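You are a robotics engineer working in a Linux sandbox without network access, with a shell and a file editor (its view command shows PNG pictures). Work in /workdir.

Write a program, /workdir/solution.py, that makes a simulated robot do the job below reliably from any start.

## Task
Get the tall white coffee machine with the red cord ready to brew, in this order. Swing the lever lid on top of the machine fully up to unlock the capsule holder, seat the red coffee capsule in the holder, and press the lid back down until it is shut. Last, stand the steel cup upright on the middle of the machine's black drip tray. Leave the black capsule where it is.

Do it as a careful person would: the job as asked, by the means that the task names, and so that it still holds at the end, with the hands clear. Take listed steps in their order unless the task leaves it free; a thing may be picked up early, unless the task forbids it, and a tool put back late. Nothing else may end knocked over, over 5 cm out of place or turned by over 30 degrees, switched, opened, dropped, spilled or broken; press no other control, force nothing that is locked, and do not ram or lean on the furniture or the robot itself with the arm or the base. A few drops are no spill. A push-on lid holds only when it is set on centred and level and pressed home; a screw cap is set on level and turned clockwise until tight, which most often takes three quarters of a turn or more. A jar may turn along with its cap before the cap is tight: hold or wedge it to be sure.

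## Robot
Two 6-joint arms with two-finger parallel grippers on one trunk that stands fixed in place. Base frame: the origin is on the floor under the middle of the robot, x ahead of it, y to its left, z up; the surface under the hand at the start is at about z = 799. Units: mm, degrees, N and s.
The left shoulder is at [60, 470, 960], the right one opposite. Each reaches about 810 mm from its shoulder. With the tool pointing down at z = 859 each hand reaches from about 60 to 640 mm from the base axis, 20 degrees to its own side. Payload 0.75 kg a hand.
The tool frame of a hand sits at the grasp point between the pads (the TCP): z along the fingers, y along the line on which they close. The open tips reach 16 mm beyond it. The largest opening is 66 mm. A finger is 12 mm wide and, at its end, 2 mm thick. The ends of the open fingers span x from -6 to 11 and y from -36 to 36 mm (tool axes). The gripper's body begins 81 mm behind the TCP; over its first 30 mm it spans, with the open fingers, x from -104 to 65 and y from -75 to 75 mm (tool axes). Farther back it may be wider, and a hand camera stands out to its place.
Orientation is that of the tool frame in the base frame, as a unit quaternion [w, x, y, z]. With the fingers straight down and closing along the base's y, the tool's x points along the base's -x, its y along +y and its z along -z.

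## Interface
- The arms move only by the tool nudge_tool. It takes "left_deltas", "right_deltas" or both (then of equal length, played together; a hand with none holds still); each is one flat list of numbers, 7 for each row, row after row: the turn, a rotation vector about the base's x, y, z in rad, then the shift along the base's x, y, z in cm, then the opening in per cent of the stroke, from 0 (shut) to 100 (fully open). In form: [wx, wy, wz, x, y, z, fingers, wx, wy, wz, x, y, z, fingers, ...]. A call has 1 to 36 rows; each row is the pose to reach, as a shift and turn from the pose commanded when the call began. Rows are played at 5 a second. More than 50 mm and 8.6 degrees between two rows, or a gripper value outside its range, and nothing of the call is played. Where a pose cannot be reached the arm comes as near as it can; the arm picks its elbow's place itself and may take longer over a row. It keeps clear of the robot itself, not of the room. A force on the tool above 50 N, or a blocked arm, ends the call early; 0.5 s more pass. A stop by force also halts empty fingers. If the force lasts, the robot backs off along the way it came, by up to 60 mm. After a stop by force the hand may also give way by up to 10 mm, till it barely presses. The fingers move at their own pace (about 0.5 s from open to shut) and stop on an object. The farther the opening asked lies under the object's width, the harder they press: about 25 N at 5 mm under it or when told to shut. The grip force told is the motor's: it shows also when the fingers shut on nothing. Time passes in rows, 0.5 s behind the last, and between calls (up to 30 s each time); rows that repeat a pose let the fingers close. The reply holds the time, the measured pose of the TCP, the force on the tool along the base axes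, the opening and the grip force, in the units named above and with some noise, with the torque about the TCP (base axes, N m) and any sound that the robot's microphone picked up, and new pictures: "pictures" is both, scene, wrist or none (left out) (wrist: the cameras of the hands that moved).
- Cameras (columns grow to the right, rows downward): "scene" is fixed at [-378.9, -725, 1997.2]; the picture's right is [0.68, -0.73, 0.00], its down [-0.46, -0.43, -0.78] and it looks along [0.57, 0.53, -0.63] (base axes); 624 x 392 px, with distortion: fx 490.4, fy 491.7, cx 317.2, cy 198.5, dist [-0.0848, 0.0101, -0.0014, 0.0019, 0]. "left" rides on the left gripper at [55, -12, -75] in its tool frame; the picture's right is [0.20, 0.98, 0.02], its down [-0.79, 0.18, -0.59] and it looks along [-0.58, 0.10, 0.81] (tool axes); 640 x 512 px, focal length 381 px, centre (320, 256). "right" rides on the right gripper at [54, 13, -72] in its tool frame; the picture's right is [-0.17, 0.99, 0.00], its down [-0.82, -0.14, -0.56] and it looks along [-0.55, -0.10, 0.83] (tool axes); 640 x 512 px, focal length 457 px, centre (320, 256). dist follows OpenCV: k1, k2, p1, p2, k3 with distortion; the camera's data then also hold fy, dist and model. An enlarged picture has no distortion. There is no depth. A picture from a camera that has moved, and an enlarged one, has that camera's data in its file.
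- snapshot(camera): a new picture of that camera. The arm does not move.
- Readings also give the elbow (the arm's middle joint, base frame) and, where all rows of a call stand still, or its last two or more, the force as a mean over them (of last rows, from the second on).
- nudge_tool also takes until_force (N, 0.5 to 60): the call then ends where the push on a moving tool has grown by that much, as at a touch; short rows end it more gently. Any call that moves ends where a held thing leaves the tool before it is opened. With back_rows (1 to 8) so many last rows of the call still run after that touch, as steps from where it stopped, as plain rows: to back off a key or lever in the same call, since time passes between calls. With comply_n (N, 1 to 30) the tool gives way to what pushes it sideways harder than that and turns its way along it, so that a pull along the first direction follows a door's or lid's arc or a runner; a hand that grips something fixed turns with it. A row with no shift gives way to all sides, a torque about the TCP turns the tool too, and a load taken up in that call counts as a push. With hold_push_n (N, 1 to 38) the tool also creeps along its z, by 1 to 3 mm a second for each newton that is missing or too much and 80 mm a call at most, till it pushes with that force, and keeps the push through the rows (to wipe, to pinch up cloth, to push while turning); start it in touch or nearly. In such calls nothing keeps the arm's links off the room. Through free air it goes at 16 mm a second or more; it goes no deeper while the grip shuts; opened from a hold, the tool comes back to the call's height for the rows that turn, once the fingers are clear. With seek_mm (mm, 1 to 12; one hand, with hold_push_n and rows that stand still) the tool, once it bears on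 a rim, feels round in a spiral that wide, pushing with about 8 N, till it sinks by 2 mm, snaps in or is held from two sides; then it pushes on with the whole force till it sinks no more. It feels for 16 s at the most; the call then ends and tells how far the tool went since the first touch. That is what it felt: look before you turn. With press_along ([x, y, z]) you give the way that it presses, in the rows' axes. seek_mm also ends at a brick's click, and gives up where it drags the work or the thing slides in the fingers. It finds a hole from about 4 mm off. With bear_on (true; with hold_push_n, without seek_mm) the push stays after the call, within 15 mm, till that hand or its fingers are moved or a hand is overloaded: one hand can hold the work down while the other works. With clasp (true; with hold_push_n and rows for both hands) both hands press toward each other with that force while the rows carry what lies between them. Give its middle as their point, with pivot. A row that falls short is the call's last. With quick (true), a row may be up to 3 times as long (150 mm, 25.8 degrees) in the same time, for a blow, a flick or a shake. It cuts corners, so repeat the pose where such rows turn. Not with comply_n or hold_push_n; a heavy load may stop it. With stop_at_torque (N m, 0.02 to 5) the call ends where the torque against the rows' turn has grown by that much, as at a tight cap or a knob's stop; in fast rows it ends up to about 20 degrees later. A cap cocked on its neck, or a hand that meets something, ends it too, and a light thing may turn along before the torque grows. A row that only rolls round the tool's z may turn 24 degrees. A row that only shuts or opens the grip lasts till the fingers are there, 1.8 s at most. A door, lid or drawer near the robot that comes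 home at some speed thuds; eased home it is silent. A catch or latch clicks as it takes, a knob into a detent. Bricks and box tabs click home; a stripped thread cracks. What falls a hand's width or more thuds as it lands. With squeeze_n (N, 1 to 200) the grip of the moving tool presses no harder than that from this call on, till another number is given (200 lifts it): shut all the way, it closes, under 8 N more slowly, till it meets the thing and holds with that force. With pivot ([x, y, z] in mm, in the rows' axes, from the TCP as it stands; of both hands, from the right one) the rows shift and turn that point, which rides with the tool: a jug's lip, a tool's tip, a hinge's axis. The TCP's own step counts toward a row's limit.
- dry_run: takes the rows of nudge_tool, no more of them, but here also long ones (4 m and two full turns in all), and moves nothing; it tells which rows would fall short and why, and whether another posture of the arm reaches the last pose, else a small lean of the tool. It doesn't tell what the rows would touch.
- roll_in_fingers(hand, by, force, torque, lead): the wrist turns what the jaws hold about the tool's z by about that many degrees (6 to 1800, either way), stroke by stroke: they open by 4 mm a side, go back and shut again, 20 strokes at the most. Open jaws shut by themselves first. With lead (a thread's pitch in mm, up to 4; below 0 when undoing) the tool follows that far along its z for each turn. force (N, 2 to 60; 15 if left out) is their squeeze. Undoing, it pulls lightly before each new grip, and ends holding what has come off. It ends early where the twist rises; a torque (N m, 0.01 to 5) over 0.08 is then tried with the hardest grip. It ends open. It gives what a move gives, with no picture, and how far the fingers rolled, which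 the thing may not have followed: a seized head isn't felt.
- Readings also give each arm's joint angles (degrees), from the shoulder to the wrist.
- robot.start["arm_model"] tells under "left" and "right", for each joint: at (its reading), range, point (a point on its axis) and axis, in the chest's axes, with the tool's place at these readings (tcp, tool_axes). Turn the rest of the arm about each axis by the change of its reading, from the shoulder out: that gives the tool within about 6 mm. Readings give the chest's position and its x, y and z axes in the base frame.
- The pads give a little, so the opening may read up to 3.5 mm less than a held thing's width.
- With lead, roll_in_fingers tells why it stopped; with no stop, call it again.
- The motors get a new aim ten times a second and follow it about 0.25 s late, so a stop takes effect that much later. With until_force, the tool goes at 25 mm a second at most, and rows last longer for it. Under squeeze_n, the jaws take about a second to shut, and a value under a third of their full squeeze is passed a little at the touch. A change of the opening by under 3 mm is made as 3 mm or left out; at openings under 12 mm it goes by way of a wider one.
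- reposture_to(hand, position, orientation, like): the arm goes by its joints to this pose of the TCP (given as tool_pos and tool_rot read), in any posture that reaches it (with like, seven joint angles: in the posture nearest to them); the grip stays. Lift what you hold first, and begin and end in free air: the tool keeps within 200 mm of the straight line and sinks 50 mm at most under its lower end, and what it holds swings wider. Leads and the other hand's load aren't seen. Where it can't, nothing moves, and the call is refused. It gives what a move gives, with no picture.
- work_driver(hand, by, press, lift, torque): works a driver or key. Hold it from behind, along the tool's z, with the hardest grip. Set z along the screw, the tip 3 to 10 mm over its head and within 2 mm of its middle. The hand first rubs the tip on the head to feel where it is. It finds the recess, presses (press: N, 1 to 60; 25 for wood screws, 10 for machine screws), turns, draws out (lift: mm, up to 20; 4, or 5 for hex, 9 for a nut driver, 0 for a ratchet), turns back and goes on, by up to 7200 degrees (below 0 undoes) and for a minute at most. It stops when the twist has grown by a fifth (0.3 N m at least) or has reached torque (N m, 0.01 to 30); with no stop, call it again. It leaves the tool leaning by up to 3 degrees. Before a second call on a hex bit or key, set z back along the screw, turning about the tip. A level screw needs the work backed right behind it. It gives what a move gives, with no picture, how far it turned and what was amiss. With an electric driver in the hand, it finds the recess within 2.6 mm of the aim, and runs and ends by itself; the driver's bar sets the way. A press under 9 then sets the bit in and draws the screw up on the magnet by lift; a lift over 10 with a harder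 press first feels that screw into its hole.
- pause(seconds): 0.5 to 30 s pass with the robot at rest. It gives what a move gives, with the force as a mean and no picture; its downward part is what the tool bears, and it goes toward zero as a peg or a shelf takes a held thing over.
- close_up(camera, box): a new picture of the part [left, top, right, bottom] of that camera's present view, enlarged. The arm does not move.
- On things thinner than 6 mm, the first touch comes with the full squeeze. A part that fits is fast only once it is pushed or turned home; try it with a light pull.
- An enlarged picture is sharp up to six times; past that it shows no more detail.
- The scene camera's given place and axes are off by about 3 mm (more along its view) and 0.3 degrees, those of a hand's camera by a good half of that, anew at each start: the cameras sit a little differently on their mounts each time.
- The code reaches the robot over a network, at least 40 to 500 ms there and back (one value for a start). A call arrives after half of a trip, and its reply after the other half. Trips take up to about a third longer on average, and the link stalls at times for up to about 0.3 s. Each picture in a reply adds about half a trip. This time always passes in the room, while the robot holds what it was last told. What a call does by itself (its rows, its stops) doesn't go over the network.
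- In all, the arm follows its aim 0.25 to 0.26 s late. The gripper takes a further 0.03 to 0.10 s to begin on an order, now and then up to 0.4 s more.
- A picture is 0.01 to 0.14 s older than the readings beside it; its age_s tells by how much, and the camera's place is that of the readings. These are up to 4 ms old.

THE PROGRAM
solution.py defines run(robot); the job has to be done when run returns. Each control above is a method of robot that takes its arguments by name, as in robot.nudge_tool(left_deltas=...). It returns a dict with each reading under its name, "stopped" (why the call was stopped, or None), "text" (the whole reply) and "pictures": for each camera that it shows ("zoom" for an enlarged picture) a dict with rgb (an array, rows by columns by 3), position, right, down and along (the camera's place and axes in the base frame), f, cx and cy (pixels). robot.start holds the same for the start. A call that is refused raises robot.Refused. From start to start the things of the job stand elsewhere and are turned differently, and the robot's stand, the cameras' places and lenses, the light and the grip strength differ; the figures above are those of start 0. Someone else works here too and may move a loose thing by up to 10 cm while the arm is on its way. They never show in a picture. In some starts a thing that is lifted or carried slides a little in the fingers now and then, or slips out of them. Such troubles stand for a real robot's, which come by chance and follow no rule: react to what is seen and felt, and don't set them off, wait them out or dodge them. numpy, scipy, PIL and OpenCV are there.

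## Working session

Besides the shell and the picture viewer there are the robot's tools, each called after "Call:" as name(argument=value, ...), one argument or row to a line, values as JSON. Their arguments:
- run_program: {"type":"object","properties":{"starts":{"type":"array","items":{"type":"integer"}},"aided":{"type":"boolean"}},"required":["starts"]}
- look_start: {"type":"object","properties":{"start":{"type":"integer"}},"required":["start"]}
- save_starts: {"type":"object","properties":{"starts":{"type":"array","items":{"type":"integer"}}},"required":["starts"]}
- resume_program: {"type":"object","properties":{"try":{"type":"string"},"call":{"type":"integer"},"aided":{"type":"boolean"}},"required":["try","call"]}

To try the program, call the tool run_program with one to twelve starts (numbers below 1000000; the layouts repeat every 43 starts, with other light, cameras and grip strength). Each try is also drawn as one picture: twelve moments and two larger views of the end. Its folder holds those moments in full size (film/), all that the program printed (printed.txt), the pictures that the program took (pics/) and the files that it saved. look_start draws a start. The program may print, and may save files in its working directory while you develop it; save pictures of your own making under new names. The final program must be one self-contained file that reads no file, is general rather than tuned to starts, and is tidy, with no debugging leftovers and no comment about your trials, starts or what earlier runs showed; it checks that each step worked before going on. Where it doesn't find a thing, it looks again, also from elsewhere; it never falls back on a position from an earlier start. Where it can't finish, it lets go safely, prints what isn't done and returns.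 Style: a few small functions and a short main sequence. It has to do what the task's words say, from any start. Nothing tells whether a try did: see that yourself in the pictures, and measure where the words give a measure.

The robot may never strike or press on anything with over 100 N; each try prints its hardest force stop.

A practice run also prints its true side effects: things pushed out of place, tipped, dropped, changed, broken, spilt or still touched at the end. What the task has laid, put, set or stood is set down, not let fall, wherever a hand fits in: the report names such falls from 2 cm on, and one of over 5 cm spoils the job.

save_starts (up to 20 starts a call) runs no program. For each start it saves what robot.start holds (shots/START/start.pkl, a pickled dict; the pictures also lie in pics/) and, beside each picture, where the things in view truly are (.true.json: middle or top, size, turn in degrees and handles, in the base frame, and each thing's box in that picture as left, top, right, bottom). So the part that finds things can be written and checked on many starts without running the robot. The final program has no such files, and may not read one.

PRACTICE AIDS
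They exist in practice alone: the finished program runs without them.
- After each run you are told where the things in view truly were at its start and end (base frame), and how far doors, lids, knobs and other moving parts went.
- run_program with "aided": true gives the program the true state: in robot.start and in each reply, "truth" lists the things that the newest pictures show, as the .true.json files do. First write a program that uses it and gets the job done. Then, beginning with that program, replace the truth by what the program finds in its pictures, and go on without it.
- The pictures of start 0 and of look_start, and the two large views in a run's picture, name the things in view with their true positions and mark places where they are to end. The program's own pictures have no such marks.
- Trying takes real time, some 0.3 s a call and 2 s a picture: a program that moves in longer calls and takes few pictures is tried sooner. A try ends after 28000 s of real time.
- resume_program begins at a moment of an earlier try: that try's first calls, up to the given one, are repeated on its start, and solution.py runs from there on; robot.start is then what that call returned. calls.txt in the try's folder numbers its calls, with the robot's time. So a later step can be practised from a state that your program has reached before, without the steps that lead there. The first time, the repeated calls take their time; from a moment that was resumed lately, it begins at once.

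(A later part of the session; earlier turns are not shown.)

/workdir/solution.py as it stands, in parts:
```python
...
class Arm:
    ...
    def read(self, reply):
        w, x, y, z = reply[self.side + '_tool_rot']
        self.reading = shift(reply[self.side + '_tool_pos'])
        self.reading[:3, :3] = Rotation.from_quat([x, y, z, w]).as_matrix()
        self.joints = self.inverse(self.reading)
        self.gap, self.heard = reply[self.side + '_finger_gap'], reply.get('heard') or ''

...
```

```bash
cd /workdir && sed -n 420,900p solution.py
```

```text
    pixels = view.pixels(solid)
    first = cv2.convexHull(pixels.astype(np.float32), returnPoints=False)[:, 0]
    second = np.roll(first, -1)
    sides = pixels[second] - pixels[first]
    lengths = np.linalg.norm(sides, axis=1) + 1e-9
    ends = np.cumsum(lengths)
    stations = np.linspace(0, ends[-1], int(np.clip(ends[-1] / spacing, 18, 160)), endpoint=False)
    k = np.searchsorted(ends, stations, side='right')
    left = ((ends[k] - stations) / lengths[k])[:, None]
    return solid[first[k]] * left + solid[second[k]] * (1 - left), sides[k, ::-1] * (1, -1) / lengths[k, None]


def contour(view, pose, parts):
    """The visible outline points of all parts, with normals that point from dark to bright."""
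    points, normals = [np.zeros((0, 3))], [np.zeros((0, 2))]
    for corners, sign, facing in parts:
        solid = apply(pose, corners)
        sight = view.eye - solid.mean(0)
        if facing is not None and sight @ pose[:3, :3] @ facing < 0.25 * np.linalg.norm(sight):
            continue
        on, out = outline(view, solid, 4 if sign > 0 else 12)
        seen = sample(view.hidden.astype(np.float32), view.pixels(on)) == 0
        if parts is CAPSULE_PARTS:
            seen &= ~covered(view, apply(pose, next(c for c, _, _ in parts if c is not corners)), on)
        elif facing is Z:
            seen &= ~covered(view, apply(pose, HEAD), on)
        points.append(on[seen])
        normals.append(sign * out[seen])
    return np.concatenate(points), np.concatenate(normals)


def find_edges(image, pixels, normals, reach):
    """How far along each normal the picture turns brighter; NaN where it doesn't."""
    steps = np.arange(-reach - 1, reach + 1.01, 0.25)
    profile = sample(image, pixels[:, None] + steps[:, None] * normals[:, None])
    slope = np.nan_to_num(profile[:, 6:] - profile[:, :-6]) / 1.5
    peak = (slope[:, 1:-1] >= slope[:, 2:]) & (slope[:, 1:-1] >= slope[:, :-2]) & (slope[:, 1:-1] > 3)
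    merit = peak * slope[:, 1:-1] * np.exp(-0.5 * (steps[4:-4] / reach) ** 2)
    return np.where(peak.any(1), steps[4:-4][merit.argmax(1)], np.nan)


def adjust(view, pose, points, misfit, spread, tolerance):
    """Moves pose, by about spread (3 shifts, 3 turns) at most, till the points' misfit is least."""
    def motion(x):
        return shift(x[:3] * spread[:3]) @ about(points.mean(0), turn(x[3:] * spread[3:]))

    def residuals(x):
        miss = misfit(view.pixels(apply(motion(x), points))).ravel() / tolerance
        return np.r_[np.sign(miss) * np.sqrt(np.log1p(miss ** 2)), x]

    return motion(least_squares(residuals, np.zeros(6), ftol=1e-4).x) @ pose


def fit(view, image, pose, parts, spread, reaches=(12, 8, 5, 3)):
    """Draws the parts' outlines onto the picture's edges. Gives the pose and the share that match."""
    for reach in reaches + (None,):
        points, normals = contour(view, pose, parts)
        pixels = view.pixels(points)
        offsets = find_edges(image, pixels, normals, reach or 6)
        found = np.isfinite(offsets)
        if found.sum() < 16:
            return pose, 0.0
        if reach is None:
            return pose, np.mean(np.abs(offsets) < 2)
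        edges, across = (pixels + offsets[:, None] * normals)[found], normals[found]
        pose = adjust(view, pose, points[found], lambda p: ((p - edges) * across).sum(1), spread, reach / 4)


def align(view, image, pose, parts, span):
    """A first match for fit: slides the outlines up to span pixels over the picture."""
    points, normals = contour(view, pose, parts)
    if len(points) < 16:
        return pose
    level = np.log(cv2.GaussianBlur(image, (0, 0), 2) + 25)
    slides = np.array(list(product(np.arange(-span, span + 1, 3), repeat=2)))[:, None]
    pixels = view.pixels(points)
    matches = []
    for roll, scale in product((-4, 0, 4), (0.95, 1, 1.05)):
        placed = scale * (pixels - pixels.mean(0)) @ turn(Z, roll)[:2, :2] + pixels.mean(0)
        some, step = placed[::2] + slides, 4 * normals[::2]
        contrast = np.nan_to_num(sample(level, some + step) - sample(level, some - step), nan=0.2)
        merit = np.clip(contrast, -1, 0.6).mean(1)
        matches.append((merit.max(), placed + slides[merit.argmax()]))
    goal = max(matches, key=lambda match: match[0])[1]
    swing = np.cross(view.ray(pixels.mean(0)), view.ray(goal.mean(0))) / np.sum(view.ray(goal.mean(0)) ** 2)
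    motion = about(view.eye, turn(np.degrees(swing)))
    return adjust(view, motion @ pose, apply(motion, points), lambda p: p - goal, (8, 8, 8, 3, 3, 3), 20)


def best_match(matches, enough):
    """The best of these (candidate, merit) pairs; the search ends at the first that is good enough."""
    best = (None, -np.inf)
    for match in matches:
        best = max(best, match, key=lambda m: m[1])
        if best[1] > enough:
            break
    return best


def peaks(places, scores, apart, count):
    """Indices of the best places that lie apart from each other."""
    scores, best = np.nan_to_num(scores, nan=-np.inf), []
    for _ in range(min(count, len(places))):
        best.append(scores.argmax())
        scores[np.linalg.norm(places - places[best[-1]], axis=1) < apart] = -np.inf
    return best


# ---------------------------------------------------------------- recognising things

def machine_likeness(view, white, places, heading):
    """For each place, how well a dark tray and side panels on a white body show there."""
    def shade(points):
        pixels = view.pixels(places[:, None] + apply(turn(Z, heading), points))
        return np.nan_to_num(sample(white, pixels), nan=0.4)

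    def contrast(bright, dark):
        return np.quantile(shade(bright), 0.35, axis=1) - np.quantile(shade(dark), 0.65, axis=1)

    merit = contrast(slab(TRAY - 6 * Z, (69, 72, 0), 44, steps=3), ring(48, 0, 10) + TRAY)
    merit += 0.5 * contrast(ring(30, 352, 6) - 45 * X, [TAB.mean(0)])
    for side in (-1, 1):
        panel = np.array([-13.5, 61 * side, 257])
        around = panel + [(-45, 0, -15), (-45, 0, 15), (-65, 0, 0), (42, 0, -15), (42, 0, 15)]
        sight = view.eye - places - 257 * Z
        facing = sight @ turn(Z, heading)[:3, 1] * side / np.linalg.norm(sight, axis=1)
        merit += np.clip(facing, 0, 0.6) * contrast(around, panel + ring(18, 0, 5)[:, [0, 2, 1]])
    return merit


def machine_candidates(view):
    """Rough poses at which the machine may stand on the counter, facing the robot; best first."""
    white = (view.rgb / np.percentile(view.rgb, 97, axis=(0, 1))).min(2).clip(0, 0.9)

    def search(xs, ys, headings, count):
        places = np.array(list(product(xs, ys, [800.0])))
        merit = np.array([machine_likeness(view, white, places, heading) for heading in headings])
        return [(places[k], headings[merit[:, k].argmax()], merit[:, k].max())
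                for k in peaks(places, merit.max(0), 60, count)]

    near = np.arange(-24, 25, 3)
    found = [search(place[0] + near, place[1] + near, heading + near[3:-3], 1)[0] for place, heading, _ in
             search(np.arange(250, 900, 12), np.arange(-1150, 300, 12), np.arange(-72, 49, 12), 6)]
    return [shift(place) @ turn(Z, heading) for place, heading, _ in sorted(found, key=lambda f: -f[2])]


def fit_machine(view, guess, parts, span, spread):
    """The machine's pose near the guess, and the share of its outlines that match the picture."""
    image = view.grey()
    pose, _ = fit(view, image, align(view, image, guess, parts, span), parts, spread, (12, 12, 8, 5))
    pose, _ = fit(view, image, pose, parts + STRIPES, spread, (3, 3))
    return fit(view, image, pose, parts, spread, ())


def counter_grid(machine, height):
    """Points at this height over the stretch of counter that lies before the robot."""
    grid = apply(machine, list(product(np.arange(-380, 130, 4), np.arange(-300, 1000, 4), [height])))
    return grid[grid[:, 0] > 150]


def dark_discs(view, places, inner, outer, count, contrast):
    """The places at which a dark disc stands out most from a brighter ring around it."""
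    level = np.log(view.channel((0.8, 0.2, 0)) + 15)
    inside = sample(level, view.pixels(places[:, None] + np.r_[ring(inner, 0, 10), ring(inner / 2, 0, 3)]))
    around = sample(level, view.pixels(places[:, None] + ring(outer, 0, 16)))
    merit = np.quantile(around, 0.2, axis=1) - np.quantile(inside, 0.7, axis=1)
    return [places[k] for k in peaks(places, merit, outer, count) if merit[k] > contrast]


def red_spots(view, places, count):
    """The places that are much redder than a ring around them."""
    redness = np.log((view.rgb[..., 0] + 8) / (view.rgb[..., 1] + 8))
    inside = sample(redness, view.pixels(places[:, None] + ring(10, 0, 8)))
    around = sample(redness, view.pixels(places[:, None] + ring(45, 0, 12)))
    merit = np.median(inside, axis=1) - np.quantile(around, 0.8, axis=1)
    return [places[k] for k in peaks(places, merit, 50, count) if merit[k] > 0.15]


def patches(mask):
    """Middle and area of each patch in the mask."""
    borders, _ = cv2.findContours(mask.astype(np.uint8), cv2.RETR_EXTERNAL, cv2.CHAIN_APPROX_SIMPLE)
    moments = [cv2.moments(cv2.convexHull(border)) for border in borders]
    return [(np.array([m['m10'], m['m01']]) / m['m00'], m['m00']) for m in moments if m['m00'] > 6]


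class Capsule:
    """The red capsule: how it is recognised and held."""
    name = 'red capsule'
    radius, height, height_doubt = 19.5, 27.0, 2
    parts = CAPSULE_PARTS
    opening, squeeze, held_gaps, firm_gap, shows_in_hand = STROKE, 15, (24, 44), 24, True
    pitches = (72, 45, 58)  # the hand's pitch, best first; the last fits into the machine

    def __init__(self):
        self.pose = None

    def candidates(self, view, machine):
        return [shift(place + 9 * Z) for place in red_spots(view, counter_grid(machine, 18), 3)]

    def shading(self, view):
        """A picture in which it shows dark, and a mask of what has its colour."""
        return view.channel((-0.8, 1, 0)), (view.channel((-0.5, 1, 0)) < -4) & (view.rgb[..., 0] > 40)

    def measure(self, view, guess, tilt):
        """Its pose in this picture near the guess, or None. It may seem to lean by about tilt."""
        (image, mask), middle = self.shading(view), apply(guess, -9 * Z)
        scale = view.focal[0] / view.depth(middle)
        places = [view.eye + view.ray(pixel) * view.depth(middle)
                  for pixel, area in patches(mask) if 400 < area / scale ** 2 < 2600]
        if not places:
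            return None
        centred = shift(min(places - middle, key=np.linalg.norm)) @ guess
        starts = [about(apply(pose, -9 * Z), turn(view.axes[0], lean)) @ pose
                  for lean in (0, -2 * tilt, 2 * tilt) for pose in (centred, guess)]
        reaches = tuple(max(3, round(scale * mm)) for mm in (5, 3.5, 2, 1, 0.7))
        spread = (7, 7, 7, tilt, tilt, 0.1)
        pose, share = best_match((fit(view, image, start, self.parts, spread, reaches) for start in starts), 0.9)
        return pose if share > 0.75 else None

    def grips(self, pitch):
        """Hand poses in its own frame that hold it across the flange."""
        return [tool(np.zeros(3), 0, pitch) @ shift(-2.5, 0, -2)]

    def body(self):
        return np.r_[ring(19.5, 0, 8), ring(13, -27, 8)]


class BlackCapsule(Capsule):
    """The capsule that the hands have to keep clear of."""
    name = 'black capsule'

    def candidates(self, view, machine):
        return [shift(place + 9 * Z) for place in dark_discs(view, counter_grid(machine, 18), 11, 36, 4, 0.4)]

    def shading(self, view):
        image = view.channel((0.8, 0.2, 0))
        return image, image < 0.45 * np.nanmedian(image)


class Cup:
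    """The steel cup. It is too wide for the fingers, so they pinch its wall."""
    name = 'steel cup'
    opening, squeeze, held_gaps, firm_gap, shows_in_hand = 50, 12, (1, 22), 3.6, False
    pitches = (65, 55, 36, 45)
    wall, height_doubt = 2.0, 20

    def __init__(self):
        self.pose = None
        self.radius, self.height = 34.5, 80.0

    @property
    def parts(self):
        return [(ring(self.radius - self.wall, 0), 1, None)]

    def candidates(self, view, machine):
        places = counter_grid(machine, self.height)
        places = places[view.eye[2] - places[:, 2] > 0.4 * np.linalg.norm(view.eye - places, axis=1)]
        for solid in (HEAD, slab(TRAY, (70, 70, 0), 40)):
            places = places[~covered(view, apply(machine, solid), places)]
        return [shift(place) for place in dark_discs(view, places, 24, 46, 7, 0.05)]

    def measure(self, view, guess, tilt):
        """Its pose in this picture near the guess, or None. It may seem to lean by about tilt."""
        image = view.grey()
        scale = view.focal[0] / view.depth(guess[:3, 3])
        starts = align(view, image, guess, self.parts, min(32 * scale, 66)), guess
        spread = 3 * (view.depth(guess[:3, 3]) / 8,) + (tilt, tilt, 0.1)
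        pose, share = best_match((fit(view, image, start, self.parts, spread, (10, 8, 5, 3)) for start in starts), 0.9)
        return pose if share > 0.65 else None

    def grips(self, pitch):
        """Hand poses in its own frame that pinch the wall to the left or to the right."""
        chord = 22 / np.tan(np.radians(pitch - 15)) + 8
        inner = self.radius - self.wall
        across = (np.sqrt(max(inner ** 2 - chord ** 2 / 4, 200)) + self.radius) / 2
        return [tool((chord / 2 - 8, side * across, -22), 0, pitch) @ shift(-9.5, 0, -16) for side in (1, -1)]

    def body(self):
        return np.concatenate([ring(self.radius, -self.height * k / 2, 12) for k in range(3)])


# ---------------------------------------------------------------- the workplace

# What the hands keep clear of, in the machine's frame: (middle, half sizes, corner radius).
MACHINE_BLOCKS = [((0, 0, 33), (145, 75, 33), 45), ((75, 0, 130), (85, 50, 130), 15),
                  ((-32, 0, 257), (84, 62, 48), 40), ((-117, 0, 243), (4, 28, 9), 0),
                  ((-78, 0, 204), (8, 8, 10), 8), ((400, 0, 500), (240, 2000, 1000), 0)]
LID_BLOCK = ((-45, 0, 331), (80, 50, 26), 30)
ROBOT_STAND = ((0, 0, 425), (195, 610, 425), 0)
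# Points on the gripper's rail, its two cameras and the wrist, in the tool frame.
HAND_BODY = np.array(list(product((-22, 22), (-75, -38, 0, 38, 75), (-76, -106)))
                     + list(product((45, 66), (-22, 22), (-68, -86)))
                     + [(x, y, z) for x, z in ((-103, -92), (-82, -102), (-62, -112), (-110, -122))
                        for y in (-21, 0, 21)]
                     + list(product((-35, 40), (-35, 35), (-140, -200, -240))))
# Ways round obstacles, shortest first: (the upper arm's angle at most, rise of the hand).
DETOURS = [(90, 0), (90, 30), (90, 65), (20, 0), (90, 110), (0, 0), (-20, 0), (-20, 110), (-40, 0), (-60, 0)]


def block_distance(points, middle, half, radius):
    beyond = np.abs(points - middle) - half
    flat = beyond[:, :2] + radius
    sides = np.c_[np.linalg.norm(flat.clip(0), axis=1) + flat.max(1).clip(None, 0) - radius, beyond[:, 2]]
    return (np.linalg.norm(sides.clip(0), axis=1) + sides.max(1).clip(None, 0)).min()


class Workplace:
    """The robot, what it knows of the machine and the loose things, and its ways among them."""

    def __init__(self, robot):
        self.robot = robot
        self.arms = self.right, self.left = Arm(robot, 'right'), Arm(robot, 'left')
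        self.things = self.capsule, self.cup, self.spare = Capsule(), Cup(), BlackCapsule()
        self.machine, self.lid, self.surveyed = None, 0, False
        self.scene = View(robot.start['pictures']['scene'])

    @property
    def slant(self):
        """1 or -1: which way the right hand has to veer from its arm to face the machine."""
        return np.copysign(1, heading_of(self.machine[:, 0]) - self.right.bearing(self.machine[:3, 3]))

    def place_machine(self, seen):
        """Takes the machine to stand upright where it was seen."""
        self.machine = shift(apply(seen, TRAY)) @ turn(Z, heading_of(seen[:, 0])) @ shift(-TRAY)

    def lid_pose(self, angle):
        return self.machine @ about(HINGE, turn(Y, angle))

    def overview(self):
        self.scene = View(self.robot.snapshot(camera='scene')['pictures']['scene'])
        return self.scene

    def close_up(self, point, half_size):
        size = np.array(self.scene.rgb.shape[1::-1])
        half = np.clip(half_size * self.scene.focal[0] / self.scene.depth(point), 30, 190) * size / size[1]
        middle = np.clip(self.scene.pixels(point), half, size - half)
        box = np.r_[middle - half, middle + half].astype(int).tolist()
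        return View(self.robot.close_up(camera='scene', box=box)['pictures']['zoom'])

    def room(self, points, but=None):
        """How far these points are from the nearest obstacle, leaving out the counter and one thing."""
        gaps = [block_distance(points, *ROBOT_STAND)]
        gaps += [block_distance(points, arm.shoulder - 50 * Z, (75, 75, 90), 75) for arm in self.arms]
        for thing in self.things:
            if thing is not but and thing.pose is not None:
                half = (thing.radius, thing.radius, thing.height / 2)
                gaps.append(block_distance(apply(np.linalg.inv(thing.pose), points), -half[2] * Z, half, half[0]))
        if self.machine is not None:
            local = apply(np.linalg.inv(self.machine), points)
            gaps += [block_distance(local, *block) for block in MACHINE_BLOCKS]
            gaps.append(block_distance(apply(np.linalg.inv(self.lid_pose(self.lid)), points), *LID_BLOCK))
        return min(gaps)

    def hand_room(self, arm, pose, gap, but=None, load=()):
        """How far the hand, with the points of its load, is from the nearest obstacle or the counter."""
        fingers = np.concatenate(arm.finger_solids(gap))
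        points = apply(pose, np.vstack([HAND_BODY, fingers, (fingers + np.roll(fingers, -4, 0)) / 2, *load]))
        above = np.inf if self.machine is None else points[:, 2].min() - self.machine[2, 3]
        return min(self.room(points, but), above + 5)

    def shortfall(self, arm, route):
        """By how much a route of joint angles comes too near to things, or takes a load off the counter."""
        poses = np.array([arm.at(arm.between(*leg, part))
                          for leg, part in product(zip(route, route[1:]), np.linspace(0, 1, 14))])
        rooms = np.array([self.hand_room(arm, pose, arm.gap, arm.held, arm.load) for pose in poses])
        wanted = [min(30, *(rooms[end] - 2 + distance(pose, poses[end]) / 15 for end in (0, -1))) for pose in poses]
        lack = max(wanted - rooms)
        if arm.held:
            depths = apply(np.linalg.inv(self.machine), poses[:, :3, 3])[:, 0]
            lack = max(lack, (min(depths[0], depths[-1], -230) - depths.min()) / 10 - 1)
        return lack

    def travel(self, arm, joints):
        """Swings the arm to these joints, raising it and drawing it in as far as it takes to pass everything."""
        routes = []
        for out, back in sorted(product(range(len(DETOURS)), repeat=2), key=sum):
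            stops = [arm.drawn_in(end, *DETOURS[k]) for end, k in ((arm.joints, out), (joints, back)) if k]
            routes.append([arm.joints, *stops, joints])
        route, _ = best_match(((route, -self.shortfall(arm, route)) for route in routes), 0)
        for stop in route[1:]:
            if np.abs(stop - arm.joints).max() > 2:
                arm.swing(stop)

    def reach(self, arm, pose):
        if arm.ease(pose) < -8:
            raise Trouble(f'the {arm.side} hand cannot get to {pose[:3, 3].round()}')
        self.travel(arm, arm.solve(pose))

    def park(self, arm, outward=0):
        """Folds the arm back over the robot's stand, turned outward by so many degrees."""
        self.travel(arm, np.array([-arm.sign * outward, -62, 147, 0, 75, 0.0]))

    def uncover(self, point):
        """Parks each arm where it doesn't hide this point from the scene camera."""
        sight = np.linspace(point, self.scene.eye, 60)
        for arm in self.arms:
            def margin(outward):
                links = apply(shift(arm.shoulder) @ turn(Z, -arm.sign * outward),
                              [(-230, 0, 200), (-80, 0, 210), (60, 0, 220), (190, 0, 170), (130, 0, 60)])
                return min(np.linalg.norm(sight[:, None] - links, axis=2).min(), 190) - abs(outward) / 10
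            self.park(arm, max((0, -35, 35, 70, 105), key=margin))

    def look_out(self, arm, bearing):
        """A picture of the counter in this direction, taken with the hand raised high."""
        arm.opening = STROKE
        self.travel(arm, np.array([bearing, -36, 96, 0, 108, 0.0]))
        return arm.look()

    def outlooks(self):
        """Pictures to look for the machine in: the scene with the arm here and there, then from the hand."""
        for outward in (-self.right.joints[0], 105, -35, 35):
            self.park(self.right, outward)
            yield self.overview()
        for bearing in (15, -40):
            yield self.look_out(self.right, bearing)

    def find_machine(self):
        parts = BODY_PARTS if self.lid > 2 else SHUT_PARTS
        for wide in self.outlooks():
            for rough in machine_candidates(wide)[:3]:
                view, tilt = (self.close_up(apply(rough, (-45, 0, 190)), 210), 0.2) if wide is self.scene else (wide, 3)
                guesses = [rough @ about(-60 * X, turn(Z, angle)) for angle in (0, -14, 14)]
                spread = (20, 20, 8, tilt, tilt, 8)
                pose, share = best_match((fit_machine(view, guess, parts, 24, spread) for guess in guesses), 0.88)
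                if share > 0.7:
                    return self.place_machine(pose)
        if self.machine is None:
            raise Trouble('the coffee machine was not found')

    def glimpse(self, thing, view, tilt):
        """The thing's pose on the counter as this picture of a hand's camera shows it, or None."""
        for guess in thing.candidates(view, self.machine)[:3]:
            seen = thing.measure(view, guess, tilt)
            if seen is not None and distance(seen, guess) < view.depth(guess[:3, 3]) / 7:
                return seen
        return None

    def spot(self, thing):
        """The thing's pose on the counter as the scene camera shows it now, or None."""
        view = self.overview()
        for guess in thing.candidates(view, self.machine):
            pose = thing.measure(self.close_up(guess[:3, 3], 100), guess, 0.2)
            if pose is not None:
                stretch = (guess[2, 3] - view.eye[2]) / (pose[2, 3] - view.eye[2])
                if 0.85 < stretch < 1.15:
                    if thing is self.cup:
                        thing.radius = thing.wall + stretch * (thing.radius - thing.wall)
                    return shift(view.eye + stretch * (pose[:3, 3] - view.eye))
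        return None


# ---------------------------------------------------------------- the machine and its lid

def machine_in(work, view, parts):
    """The machine's pose as these parts of it show in a picture of the right hand's camera."""
    guesses = [about(view.eye, turn(view.axes[2], roll)) @ work.machine for roll in (0, -7, 7)]
    seen, share = best_match((fit_machine(view, guess, parts, 75, (12, 12, 12, 3, 3, 3)) for guess in guesses), 0.88)
    if share < 0.76:
        work.surveyed = False
        raise Trouble('the machine does not show where it was expected')
    return seen


def sight_machine(work, view, parts):
    """Corrects the right arm's readings by the machine in its picture. Gives the camera's correction."""
    seen = machine_in(work, view, parts)
    points, _ = contour(view, seen, parts)
    doubt = np.repeat((0.5, 50 / np.linalg.norm(points.std(0))), 3)
    return work.right.correct(work.machine @ np.linalg.inv(seen), points.mean(0), doubt)


def look_from(work, target, heading, dip, span):
    """A picture of this point of the machine, taken with the open right hand."""
    work.right.opening = STROKE
    work.reach(work.right, work.machine @ work.right.vantage(target, heading, dip, span))
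    return work.right.look()


def view_from(work, target, heading, dip, span, parts, *in_the_way):
    """Such a picture, after the arm's readings have been corrected by these parts in it."""
    view = look_from(work, target, heading, dip, span)
```

```bash
cd /workdir && sed -n 900,1462p solution.py
```

```text
    view = look_from(work, target, heading, dip, span)
    return view.moved(sight_machine(work, view.behind(*in_the_way), parts))


def view_front(work):
    """Looks at the machine's front. Once the arm's error is known there, this shows if the machine has shifted."""
    view = look_from(work, (-105, 0, 215), 0, 45, 300)
    if work.surveyed:
        work.place_machine(machine_in(work, view, BODY_PARTS))
    return view.moved(sight_machine(work, view, BODY_PARTS))


def view_top(work):
    """Looks at the raised lid from a little to one side. The holder gleams too much there to correct the arm by."""
    view = look_from(work, (-15, 0, 372), 24, 12, 225)
    capsule = apply(work.machine @ shift(SEAT), work.capsule.body())
    return view.moved(work.machine @ np.linalg.inv(machine_in(work, view.behind(capsule), OPEN_PARTS)))


def askew(work, point):
    """A heading for a nearly level hand at this point of the machine that keeps the wrist bent."""
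    return work.right.bearing(apply(work.machine, point)) - heading_of(work.machine[:, 0]) + 23 * work.slant


def survey(work):
    """Finds the machine and the loose things, and learns the right arm's error from two postures."""
    work.park(work.left)
    first_look = work.machine is None
    work.find_machine()
    if first_look:
        for thing in work.things:
            thing.pose = work.spot(thing)
    view_front(work)
    view_from(work, (-95, 0, 160), askew(work, TRAY), 12, 260, BODY_PARTS)
    work.surveyed = True


def lid_angle(work, view):
    """The lid's angle, told by where its copper tab shows."""
    level = np.log((view.channel(Z) + 15) / (view.channel(Y) + 15)) / 0.15

    def contrast(angle):
        points, normals = contour(view, work.lid_pose(angle), TAB_PARTS)
        pixels, across = view.pixels(points), np.multiply.outer((2, 4, 6), normals)
        steps = sample(level, pixels + across) - sample(level, pixels - across)
        return np.nan_to_num(steps).clip(-1, 1).sum() / (steps.size + 24)

    angle = max(np.arange(-4, LID_OPEN + 6, 0.5), key=contrast)
    if contrast(angle) < 0.25:
        raise Trouble("the lid's tab was not found")
    return np.clip(angle, 0, LID_OPEN)


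def read_lid(work):
    """Measures the lid's angle: from the front if it is low, else from the top."""
    viewpoints = (view_front, view_top) if work.lid < 50 else (view_top, view_front)
    try:
        work.lid = lid_angle(work, viewpoints[0](work))
    except Trouble:
        work.lid = lid_angle(work, viewpoints[1](work))
    return work.lid


def under_tab(work, angle):
    """The hand pose whose shut fingertips bear the tab from below."""
    part = np.clip(angle / LID_OPEN, 0, 1)
    heading = heading_of(work.machine[:, 0]) + (1 - part ** 2) * askew(work, HOLDER)
    return tool(apply(work.lid_pose(angle), (-106 - 16 * part, 0, 343.5)), heading, 7) @ shift(1, 0, -16)


def round_tab(work, angle):
    """The hand pose that pinches the tab's sides."""
    pinch = apply(work.lid_pose(angle), (-116, 0, 346))
    return tool(pinch, heading_of(work.machine[:, 0]), 52 - 0.42 * angle) @ shift(-4, 0, -6)


def sight_tab(work, angle, pose):
    """Brings the open hand up to this pose, and corrects its readings by the tab just ahead."""
    arm, lid = work.right, work.lid_pose(angle)
    work.reach(arm, pose @ shift(-75 * Z))
    arm.line(pose @ shift(-40 * Z))
    view, tab = arm.look(), TAB.mean(0)
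    if apply(np.linalg.inv(lid), view.eye)[2] < tab[2]:
        view = view.behind(apply(lid, SKIRT))
    image = view.channel((-0.8, 0, 1)) + 180
    guess = shift(apply(align(view, image, lid, TAB_PARTS, 60), tab) - apply(lid, tab)) @ lid
    seen, share = fit(view, image, guess, TAB_PARTS, (6, 6, 6, 0.5, 0.5, 0.5))
    if share < 0.5:
        raise Trouble("the lid's tab does not show where it was expected")
    arm.correct(lid @ np.linalg.inv(seen), apply(seen, tab), (1.5, 1.5, 1, 99, 99, 99))


def push_lid_up(work, start, end):
    arm = work.right
    sight_tab(work, start, under_tab(work, start - 7))
    arm.fingers(0)
    arm.settle(under_tab(work, start - 7), speed=40, within=3)
    work.lid = LID_OPEN
    arm.line(*[under_tab(work, angle) for angle in np.linspace(start - 6, end, 30)], speed=45, touching=True)
    arm.line(shift(8 * Z) @ under_tab(work, end) @ shift(-70 * Z))


def pull_lid_down(work, start):
    arm = work.right
    sight_tab(work, start, round_tab(work, start))
    arm.settle(round_tab(work, start), speed=40, within=2.5)
    arm.fingers(0, squeeze=15)
    if not 26 < arm.gap < 41:
        raise Trouble("the fingers missed the lid's tab")
    arm.line(*[round_tab(work, angle) for angle in np.linspace(start, 3, 30)], touching=True)
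    work.lid = 3
    arm.relax()
    arm.fingers(STROKE)
    arm.line(arm.pose @ shift(-50 * Z))


def press_lid_home(work):
    """Presses on the tab, harder and harder, till the catch clicks.

    The aim swings down on an arc, which loads the soft joints evenly and so presses straight down.
    """
    arm, touch = work.right, work.machine @ tool((-114, 0, 348), 0, 58) @ shift(-9, 0, -16)
    outward, across = turn(Z, arm.bearing(touch[:3, 3]))[:3, :2].T

    def aim(depth):
        return about(touch[:3, 3] - 400 * outward, turn(across, np.degrees(depth / 400))) @ touch

    arm.opening = 0
    work.reach(arm, aim(-45))
    for depth in range(14, 60, 4):
        arm.line(aim(depth), speed=30, touching=True)
        if 'click' in arm.heard:
            break
    arm.line(aim(-30), speed=40)


def open_lid(work):
    if read_lid(work) < LID_OPEN - 5:
        push_lid_up(work, work.lid, LID_OPEN + 4)
        if read_lid(work) < LID_OPEN - 5:
            raise Trouble('the lid is not fully up')


def shut_lid(work):
    if read_lid(work) > 12:
        pull_lid_down(work, work.lid)
        read_lid(work)
    if LID_SHUT < work.lid <= 12:
        press_lid_home(work)
        read_lid(work)
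    if work.lid > LID_SHUT:
        raise Trouble('the lid is not shut')


# ---------------------------------------------------------------- fetching things

FAR_HOVER, NEAR_HOVER = shift(30, 0, -130), shift(6, 0, -50)
HOOK_POINT = np.array([4, STROKE / 2, 2])  # where an open finger bears on the cup's rim, in the tool frame
UPRIGHT_REACH, CARRY_HEIGHT = 732, 32


def best_grip(work, thing, place, arm, pitches):
    """The grip on a thing at this place that is easiest to reach and see, after its merit (over 0 will do)."""
    options = []
    for pitch, veer in product(pitches, (0, 15, -15, 30, -30, 45, -45, 60, -60, 80, -80)):
        for grip in thing.grips(pitch):
            grip = turn(Z, arm.bearing(place) + veer) @ grip
            poses = [shift(place) @ grip @ hover for hover in (np.eye(4), shift(-25 * Z), NEAR_HOVER, FAR_HOVER)]
            ease = min(arm.ease(pose) for pose in poses + [shift(CARRY_HEIGHT * Z) @ poses[0]])
            room = min(work.hand_room(arm, pose, thing.opening, thing) for pose in poses) if ease > -9 else 0
            sights = [np.linspace(place + thing.body(), apply(pose, arm.eye), 8)[1:] for pose in poses[2:]]
            in_view = work.room(np.reshape(sights, (-1, 3)), thing)
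            awkward = abs(veer - 7 * work.slant) + abs(pitch - pitches[0])
            options.append((min(ease + 2, room - 4, in_view, 12) - awkward / 25, grip))
    return max(options, key=lambda option: option[0])


def inspect(work, arm, thing):
    """Measures a thing on the counter with the hand's camera. Gives how far off it was thought to be."""
    view = arm.look()
    seen = thing.measure(view, thing.pose, 4)
    if seen is None:
        seen = work.glimpse(thing, view, 4)
    if seen is None or tilt_of(seen) > 12 or abs(seen[2, 3] - work.machine[2, 3] - thing.height) > 30:
        thing.pose = None
        raise Trouble(f'the {thing.name} does not stand where it was expected')
    level = shift(seen[:2, 3], work.machine[2, 3] + thing.height) @ turn(np.degrees(np.cross(seen[:3, 2], Z)))
    levelling = arm.correct(level @ shift(-seen[:3, 3]), seen[:3, 3], (999, 999, thing.height_doubt, 1.5, 1.5, 99))
    before, thing.pose = thing.pose, shift((levelling @ seen)[:3, 3])
    spare = work.glimpse(work.spare, view.moved(levelling), 0.5)
    if spare is not None:
        work.spare.pose = spare
    return distance(before, thing.pose)


def check_hold(arm):
    """Makes sure that the held thing is still in the fingers, and has not slid out to their tips."""
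    if not arm.holding:
        raise Trouble(f'the {arm.held.name} is not in the fingers')
    if arm.gap < min(arm.held.firm_gap, arm.first_gap - 1.5):
        raise Trouble(f'the {arm.held.name} has slid in the fingers')


def look_at_load(arm):
    """Notes how the held thing sits in the fingers by now, if they don't hide it. Gives the picture."""
    thing, view = arm.held, arm.look()
    check_hold(arm)
    seen = thing.measure(view, arm.pose @ arm.held_at, 6) if thing.shows_in_hand else None
    if seen is not None and distance(seen, arm.pose @ arm.held_at) < 20:
        arm.held_at = np.linalg.inv(arm.pose) @ seen
    return view.behind(apply(arm.pose @ arm.held_at, thing.body()))


def close_in(work, arm, thing, choose_grip, steeper=0):
    """Brings the hand near a thing, measuring it from afar and from close by. Gives the grip chosen for it."""
    for _ in range(4):
        grip = choose_grip()
        work.reach(arm, thing.pose @ grip @ turn(X, steeper) @ FAR_HOVER)
        if inspect(work, arm, thing) < 25:
            near = thing.pose @ grip @ turn(X, steeper / 2) @ NEAR_HOVER
            if arm.ease(near) < -13:
                raise Trouble(f'the {thing.name} stands out of reach')
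            arm.settle(near, speed=90, within=4)
            if inspect(work, arm, thing) < 12:
                return grip
    raise Trouble(f'the {thing.name} does not keep its place')


def pick_up(work, arm, thing, pitches):
    """Grips a thing that stands on the counter, with the hand at one of these pitches, and lifts it a little."""
    def choose_grip():
        merit, best = best_grip(work, thing, thing.pose[:3, 3], arm, pitches)
        if merit < -10:
            raise Trouble(f'no hand can get at the {thing.name}')
        return best

    arm.opening = thing.opening
    grip = close_in(work, arm, thing, choose_grip)
    arm.line(thing.pose @ grip @ shift(-30 * Z))
    arm.settle(thing.pose @ grip, speed=40, within=2)
    arm.fingers(0, thing.squeeze)
    arm.held, arm.held_at, arm.first_gap = thing, np.linalg.inv(arm.pose) @ thing.pose, arm.gap
    arm.line(shift(CARRY_HEIGHT * Z) @ arm.pose, speed=40)
    look_at_load(arm)


def best_hook(work, arm):
    """The rolled, open hand's pose in the cup's frame with its upper finger over the near rim, and its merit."""
    def judged(veer, deeper):
        outward, rolled = turn(Z, arm.bearing(cup.pose[:3, 3]) + veer), turn(Z, 90) @ shift(deeper * Z - HOOK_POINT)
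        hooks = [outward @ tool(-cup.radius * X, 0, pitch) @ rolled for pitch in range(24, 45, 2)]
        hook = max(hooks, key=lambda pose: arm.ease(cup.pose @ pose))
        return hook, min(arm.ease(cup.pose @ hook) + 3, work.hand_room(arm, cup.pose @ hook, STROKE, cup) - 8)

    cup, options = work.cup, product((0, 15, -15, 30, -30), (8, 6, 4, 2, 0))
    return best_match((judged(*option) for option in options), 0)


def hook_cup(work, arm):
    """Picks up the cup at arm's length: one finger tips it towards the hand, which then pinches its wall."""
    cup, arm.opening = work.cup, STROKE
    close_in(work, arm, cup, lambda: best_hook(work, arm)[0], steeper=18)
    hook, merit = best_hook(work, arm)
    if merit < -6:
        raise Trouble(f'the {cup.name} stands out of reach')
    hooked, outward = cup.pose @ hook, turn(Z, heading_of(hook[:, 2]))[:3, 0]
    arm.line(shift(9 * Z) @ hooked @ shift(-25 * Z), shift(9 * Z) @ hooked, speed=40)
    tipped = shift(-7 * Z - 23 * outward) @ hooked @ about(HOOK_POINT, turn(X, 12))
    arm.line(shift(-3 * Z) @ hooked, speed=25, touching=True)
    arm.line(tipped, speed=25, touching=True)
    for squeeze in (8, 20):
        arm.fingers(0, squeeze)
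    arm.held, arm.held_at, arm.first_gap = cup, shift(HOOK_POINT[0], cup.radius - 1, 3) @ turn(X, 180), cup.wall
    arm.line(shift(18 * Z) @ arm.pose @ shift(-20 * Z), speed=40)
    check_hold(arm)


def let_go(arm):
    """Opens the fingers round a thing that stands, from higher up if they are hemmed in, and draws them clear."""
    thing = arm.held
    arm.fingers(thing.opening)
    for _ in range(2):
        if arm.gap < thing.opening - 8:
            arm.fingers(0, thing.squeeze)
            arm.line(shift(5 * Z) @ arm.pose)
            arm.fingers(thing.opening)
    arm.held, thing.pose = None, shift((arm.pose @ arm.held_at)[:3, 3])
    arm.line(shift(11 * Z) @ arm.pose, shift(15 * Z) @ arm.pose @ shift(-55 * Z), speed=40)


def put_down(work, arm, place, heading):
    """Stands the held thing on the counter, with its top at about this place."""
    work.reach(arm, arm.carrying(place + CARRY_HEIGHT * Z, heading))
    look_at_load(arm)
    arm.lower(arm.carrying(place, heading), 17)
    let_go(arm)


def handover_spot(work, arm):
    """A bare spot to which this hand can bring its load for the right hand, and its heading there."""
    thing, options = arm.held, []
    veer = heading_of(arm.pose[:, 1]) - 90 - arm.bearing(arm.pose[:3, 3])
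    for along, across in product(range(-190, 0, 30), range(190, 640, 30)):
        place = np.append(apply(work.machine, (along, across, 0))[:2], thing.pose[2, 3])
        free = work.room(apply(shift(place), thing.body()), thing)
        options.append((min(free, 90) - max(abs(a.span(place) - 560) for a in (arm, work.right)) / 3, place))
    judged = []
    for appeal, place in sorted(options, key=lambda option: -option[0])[:12]:
        poses = {heading: arm.carrying(place + 5 * Z, heading)
                 for heading in arm.bearing(place) + np.array([veer, 0, 30, -30])}
        merits = {heading: min(arm.ease(pose), work.hand_room(arm, pose, thing.opening, thing) - 4, 10)
                  for heading, pose in poses.items()}
        heading = max(merits, key=merits.get)
        merit = min(merits[heading], best_grip(work, thing, place, work.right, thing.pitches[-1:])[0])
        judged.append((merit + appeal / 15, place, heading))
    return max(judged, key=lambda option: option[0])[1:]


def sightings(work, thing):
    """Looks for a thing again and again: in the scene, with the arms out of the way, and from each hand."""
    yield work.spot(thing)
    places = [apply(work.machine, (-130, across, 30)) for across in (550, 300, 750, 50)]
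    for place in places:
        work.uncover(place)
        yield work.spot(thing)
    for arm, place in product(work.arms, places):
        view = work.look_out(arm, arm.bearing(place))
        work.park(arm)
        yield work.glimpse(thing, view, 3)


def find(work, thing):
    seen = next((pose for pose in sightings(work, thing) if pose is not None), None)
    if seen is None:
        raise Trouble(f'the {thing.name} was not found')
    thing.pose = shift(seen[:2, 3], work.machine[2, 3] + thing.height)


def best_arm(work, thing):
    """The arm that can grip a thing best, and the merit of its grip."""
    merits = [(arm, best_grip(work, thing, thing.pose[:3, 3], arm, thing.pitches)[0]) for arm in work.arms]
    return max(merits, key=lambda pair: pair[1])


def too_far(work, thing):
    """Whether this is the cup, and it stands too far off for either hand to grip it upright."""
    return thing is work.cup and min(arm.span(thing.pose[:3, 3]) for arm in work.arms) > UPRIGHT_REACH


def ferry(work, thing):
    """Moves a thing to a bare spot that suits the right hand."""
    far = too_far(work, thing)
    arm = min(work.arms, key=lambda a: a.span(thing.pose[:3, 3])) if far else best_arm(work, thing)[0]
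    if arm is work.left:
        work.park(work.right)
    if far:
        hook_cup(work, arm)
    else:
        pick_up(work, arm, thing, thing.pitches)
    put_down(work, arm, *handover_spot(work, arm))
    work.park(work.left)


def fetch(work, thing):
    """Gets a thing into the right hand. Where that hand can't grip it well, it is first moved or given room."""
    if thing is not work.cup and (thing.pose is None or work.cup.pose is None):
        with suppress(Trouble):
            find(work, work.cup)
    if thing.pose is None:
        find(work, thing)
    beside_cup = thing is not work.cup and work.cup.pose is not None and distance(thing.pose, work.cup.pose) < 160
    if beside_cup and best_arm(work, thing)[1] < 0:
        ferry(work, work.cup)
    direct, _ = best_grip(work, thing, thing.pose[:3, 3], work.right, thing.pitches[-1:])
    if too_far(work, thing) or direct < min(4, best_arm(work, thing)[1] - 1):
        ferry(work, thing)
    pick_up(work, work.right, thing, thing.pitches[-1:])


def carry_to_machine(work, pose):
    """Carries the right hand's load low over the counter to the machine's front, and only there up to pose."""
    arm = work.right
    place = apply(work.machine, (-205, 140, arm.held.height + CARRY_HEIGHT))
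    stops = [arm.carrying(place, arm.bearing(place) + work.slant * veer) for veer in (20, 30, 40, 50)]
    stop, ease = best_match(((stop, arm.ease(stop)) for stop in stops), 4)
    if ease > 0 and work.hand_room(arm, stop, arm.gap, arm.held, arm.load) > 15:
        work.reach(arm, stop)
        check_hold(arm)
        arm.line(shift((pose - stop)[2, 3] * Z) @ stop, pose, speed=110)
    else:
        work.reach(arm, pose)


# ---------------------------------------------------------------- the capsule and the cup

def capsule_in_holder(work):
    """Whether the red capsule stands upright on the holder's floor."""
    capsule, seat = work.capsule, work.machine @ shift(SEAT)
    view = view_from(work, SEAT, 0, 35, 180, OPEN_PARTS, apply(seat, capsule.body()))
    view = view.behind(apply(work.machine, slab(HOLDER + (-26, 0, 6), (4, 29, 7))))
    seen = capsule.measure(view, seat, 5)
    return seen is not None and distance(seen, seat) < 17 and seen[2, 3] < seat[2, 3] + 5 and tilt_of(seen) < 10


def seat_capsule(work):
    arm, capsule, heading = work.right, work.capsule, heading_of(work.machine[:, 0])
    if capsule.pose is None and capsule_in_holder(work):
        return
    fetch(work, capsule)
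    carry_to_machine(work, arm.carrying(apply(work.machine, SEAT + (-65, -45, 55)), heading))
    sight_machine(work, look_at_load(arm), OPEN_PARTS)
    seated = arm.carrying(apply(work.machine, SEAT + 3.5 * X), heading)
    arm.settle(shift(24 * Z) @ seated)
    fingertips = apply(np.linalg.inv(work.machine) @ seated, FINGER)[:, 2].min()
    arm.line(shift(np.clip(HOLDER_RIM - 1 - fingertips, 0, 8) * Z) @ seated, speed=20)
    let_go(arm)
    capsule.pose = None
    if not capsule_in_holder(work):
        raise Trouble('the capsule does not sit in the holder')


def cup_on_tray(work):
    """How far the cup's foot stands off the tray's middle; None if the cup is not upright on the tray."""
    cup, middle = work.cup, apply(work.machine, TRAY)
    guess = shift(middle + cup.height * Z - 15 * work.machine[:3, 0])
    view = view_from(work, (-95, 0, 165), 0, 36, 250, BODY_PARTS, apply(guess, cup.body() * (1.4, 1.4, 1)))
    seen = cup.measure(view, guess, 2)
    if seen is None or tilt_of(seen) > 8 or abs(seen[2, 3] - guess[2, 3]) > 15:
        return None
    return (seen[:3, 3] - middle) * (1, 1, 0)


def bring_cup(work, way_in):
    """Stands the cup on the tray's front, leaning it back if the hand would not clear the machine's head."""
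    arm, cup = work.right, work.cup
    fetch(work, cup)
    cup.height = np.clip(cup.pose[2, 3] - work.machine[2, 3], 72, 90)
    upright = arm.carrying(apply(way_in, (-37, 0, cup.height)), heading_of(way_in[:, 0]))
    for lean in range(13):
        placed = about(apply(way_in, -60 * X), turn(way_in[:3, 1], -lean)) @ upright
        if work.hand_room(arm, placed, cup.opening, cup) > 7:
            break
    carry_to_machine(work, shift(30 * Z - 60 * way_in[:3, 0]) @ placed)
    check_hold(arm)
    arm.line(shift(24 * Z) @ placed)
    arm.lower(placed, 12)
    let_go(arm)
    cup.pose = None


def push_plan(work, start, end, heading, pitch):
    """The opening and the hand's poses to push the cup, low down, from one offset on the tray towards another.

    Ahead of the hand both fingertips cradle it; to a side one of them sweeps it along.
    """
    radius, aside = work.cup.radius - 1, np.clip(heading_of(apply(turn(Z, -heading), end - start)), -60, 60)
    opening, contact = 36, np.array([-np.sqrt(radius ** 2 - 18 ** 2), 0, 20])
    if abs(aside) > 40:
        opening, contact = STROKE, apply(turn(Z, aside), (-radius, 0, 20)) + np.copysign(STROKE / 2, aside) * Y
    touch = shift(apply(work.machine, TRAY) + start) @ turn(Z, heading) @ tool(contact, 0, pitch) @ shift(-16 * Z)
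    way = turn(Z, heading + aside)[:3, 0]
    return opening, [shift(step * way) @ touch for step in (-9, 0, max((end - start) @ way, 0))]


def slide_cup(work, way_in, start, end):
    """Pushes the cup along the tray, from as nearly behind it as the machine leaves the hand room."""
    arm, options = work.right, []
    for pitch, veer in product((30, 20), range(-120, 121, 15)):
        heading, back = heading_of(way_in[:, 0]) + veer, shift(-(55 + abs(veer)) * Z)
        opening, poses = push_plan(work, start, end, heading, pitch)
        poses = [poses[0] @ back, *poses, poses[-1] @ back]
        margin = min(min(arm.ease(pose) + 2, work.hand_room(arm, pose, opening) - 6, 0) for pose in poses)
        aside = abs(heading_of(apply(turn(Z, -heading), end - start)))
        options.append((20 * margin - max(aside, 35) - abs(veer) / 30 + pitch / 10, opening, poses))
    _, arm.opening, (clear, near, first, last, away) = max(options, key=lambda option: option[0])
    work.reach(arm, clear)
    arm.line(near)
    arm.line(first, last, speed=20)
    arm.line(away)


def stand_cup(work):
    """The machine's head leaves the hand no room over the tray's middle, so the cup is slid the last bit."""
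    way_in = work.machine @ shift(TRAY) @ turn(Z, askew(work, TRAY))
    off = cup_on_tray(work) if work.cup.pose is None else None
    if off is None:
        bring_cup(work, way_in)
        off = cup_on_tray(work)
    aim, bias = off, np.zeros(3)
    for short, near_enough in ((13, 8), (0, 5), (0, 8), (0, 10), (0, 10)):
        if off is None or np.linalg.norm(off) < near_enough:
            break
        if np.linalg.norm(off - aim) < 20:
            bias += np.clip(off - aim, -8, 8)
        aim = off * min(short / np.linalg.norm(off), 0.6)
        slide_cup(work, way_in, off - bias, aim - bias)
        off = cup_on_tray(work)
    if off is None or np.linalg.norm(off) > 15:
        raise Trouble('the cup does not stand on the middle of the tray')


# ---------------------------------------------------------------- the job

STEPS = [('swing the lid up', open_lid), ('seat the red capsule', seat_capsule),
         ('press the lid shut', shut_lid), ('stand the cup on the tray', stand_cup)]


def unload(work, arm):
    """Rids the hand of a load that may have slid in the fingers or out of them; on the spot if it is low."""
    arm.rest()
    thing, load, clear = arm.held, arm.pose @ arm.held_at, shift(20 * Z) @ arm.pose @ shift(-20 * Z)
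    above = max(load[2, 3] - thing.height - work.machine[2, 3], 0)
    if not arm.holding:
        arm.held = thing.pose = None
        arm.fingers(min(arm.gap + 20, STROKE))
        arm.line(clear)
    elif above > 50 or tilt_of(load) > 15:
        arm.line(clear)
        put_down(work, arm, *handover_spot(work, arm))
    elif arm.adrift and arm.gap < thing.firm_gap:  # it slipped down to the counter and is only pinched by its rim
        let_go(arm)
    else:
        arm.lower(shift(-above / 2 * Z) @ arm.pose, above / 2)
        let_go(arm)


def free_hand(work, arm):
    """Stands down what the hand still holds, lets go, backs off and parks it."""
    if arm.held:
        unload(work, arm)
    if arm.gap > arm.opening + 3:
        arm.fingers(STROKE)
    if work.hand_room(arm, arm.pose, arm.gap) < 15:
        arm.line(arm.pose @ shift(-50 * Z))
    work.park(arm)


def free_hands(work):
    for arm, _ in product((work.left, work.right), range(3)):
        with suppress(Trouble, ValueError, work.robot.Refused):
            free_hand(work, arm)


def attempt(work, name, step, tries=8):
    """Does a step, looking afresh after each mishap. Tells whether it worked."""
    for _ in range(tries):
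        try:
            if not work.surveyed:
                survey(work)
            step(work)
            return True
        except (Trouble, ValueError, work.robot.Refused) as trouble:
            print(f'Trying to {name}: {trouble}')
            free_hands(work)
    return False


def run(robot):
    work, to_do = Workplace(robot), list(STEPS)
    while to_do and attempt(work, *to_do[0]):
        to_do.pop(0)
    free_hands(work)
    print('Not done: ' + ', '.join(name for name, _ in to_do) if to_do else 'The machine is ready to brew.')
```

```bash
cd /workdir && python3 - <<'E'
import ast,re
s=open('solution.py').read()
t=ast.parse(s)
names=set()
for n in ast.walk(t):
    if isinstance(n,(ast.FunctionDef,ast.ClassDef)): names.add(n.name)
    if isinstance(n,ast.Name) and isinstance(n.ctx,ast.Store): names.add(n.id)
    if isinstance(n,ast.Attribute) and isinstance(n.ctx,ast.Store): names.add(n.attr)
    if isinstance(n,ast.arg): names.add(n.arg)
    if isinstance(n,ast.alias): names.add(n.asname or n.name)
print([n for n in names if len(re.findall(r'\b'+n+r'\b',s))<2])
E
```

```text
['run']
```

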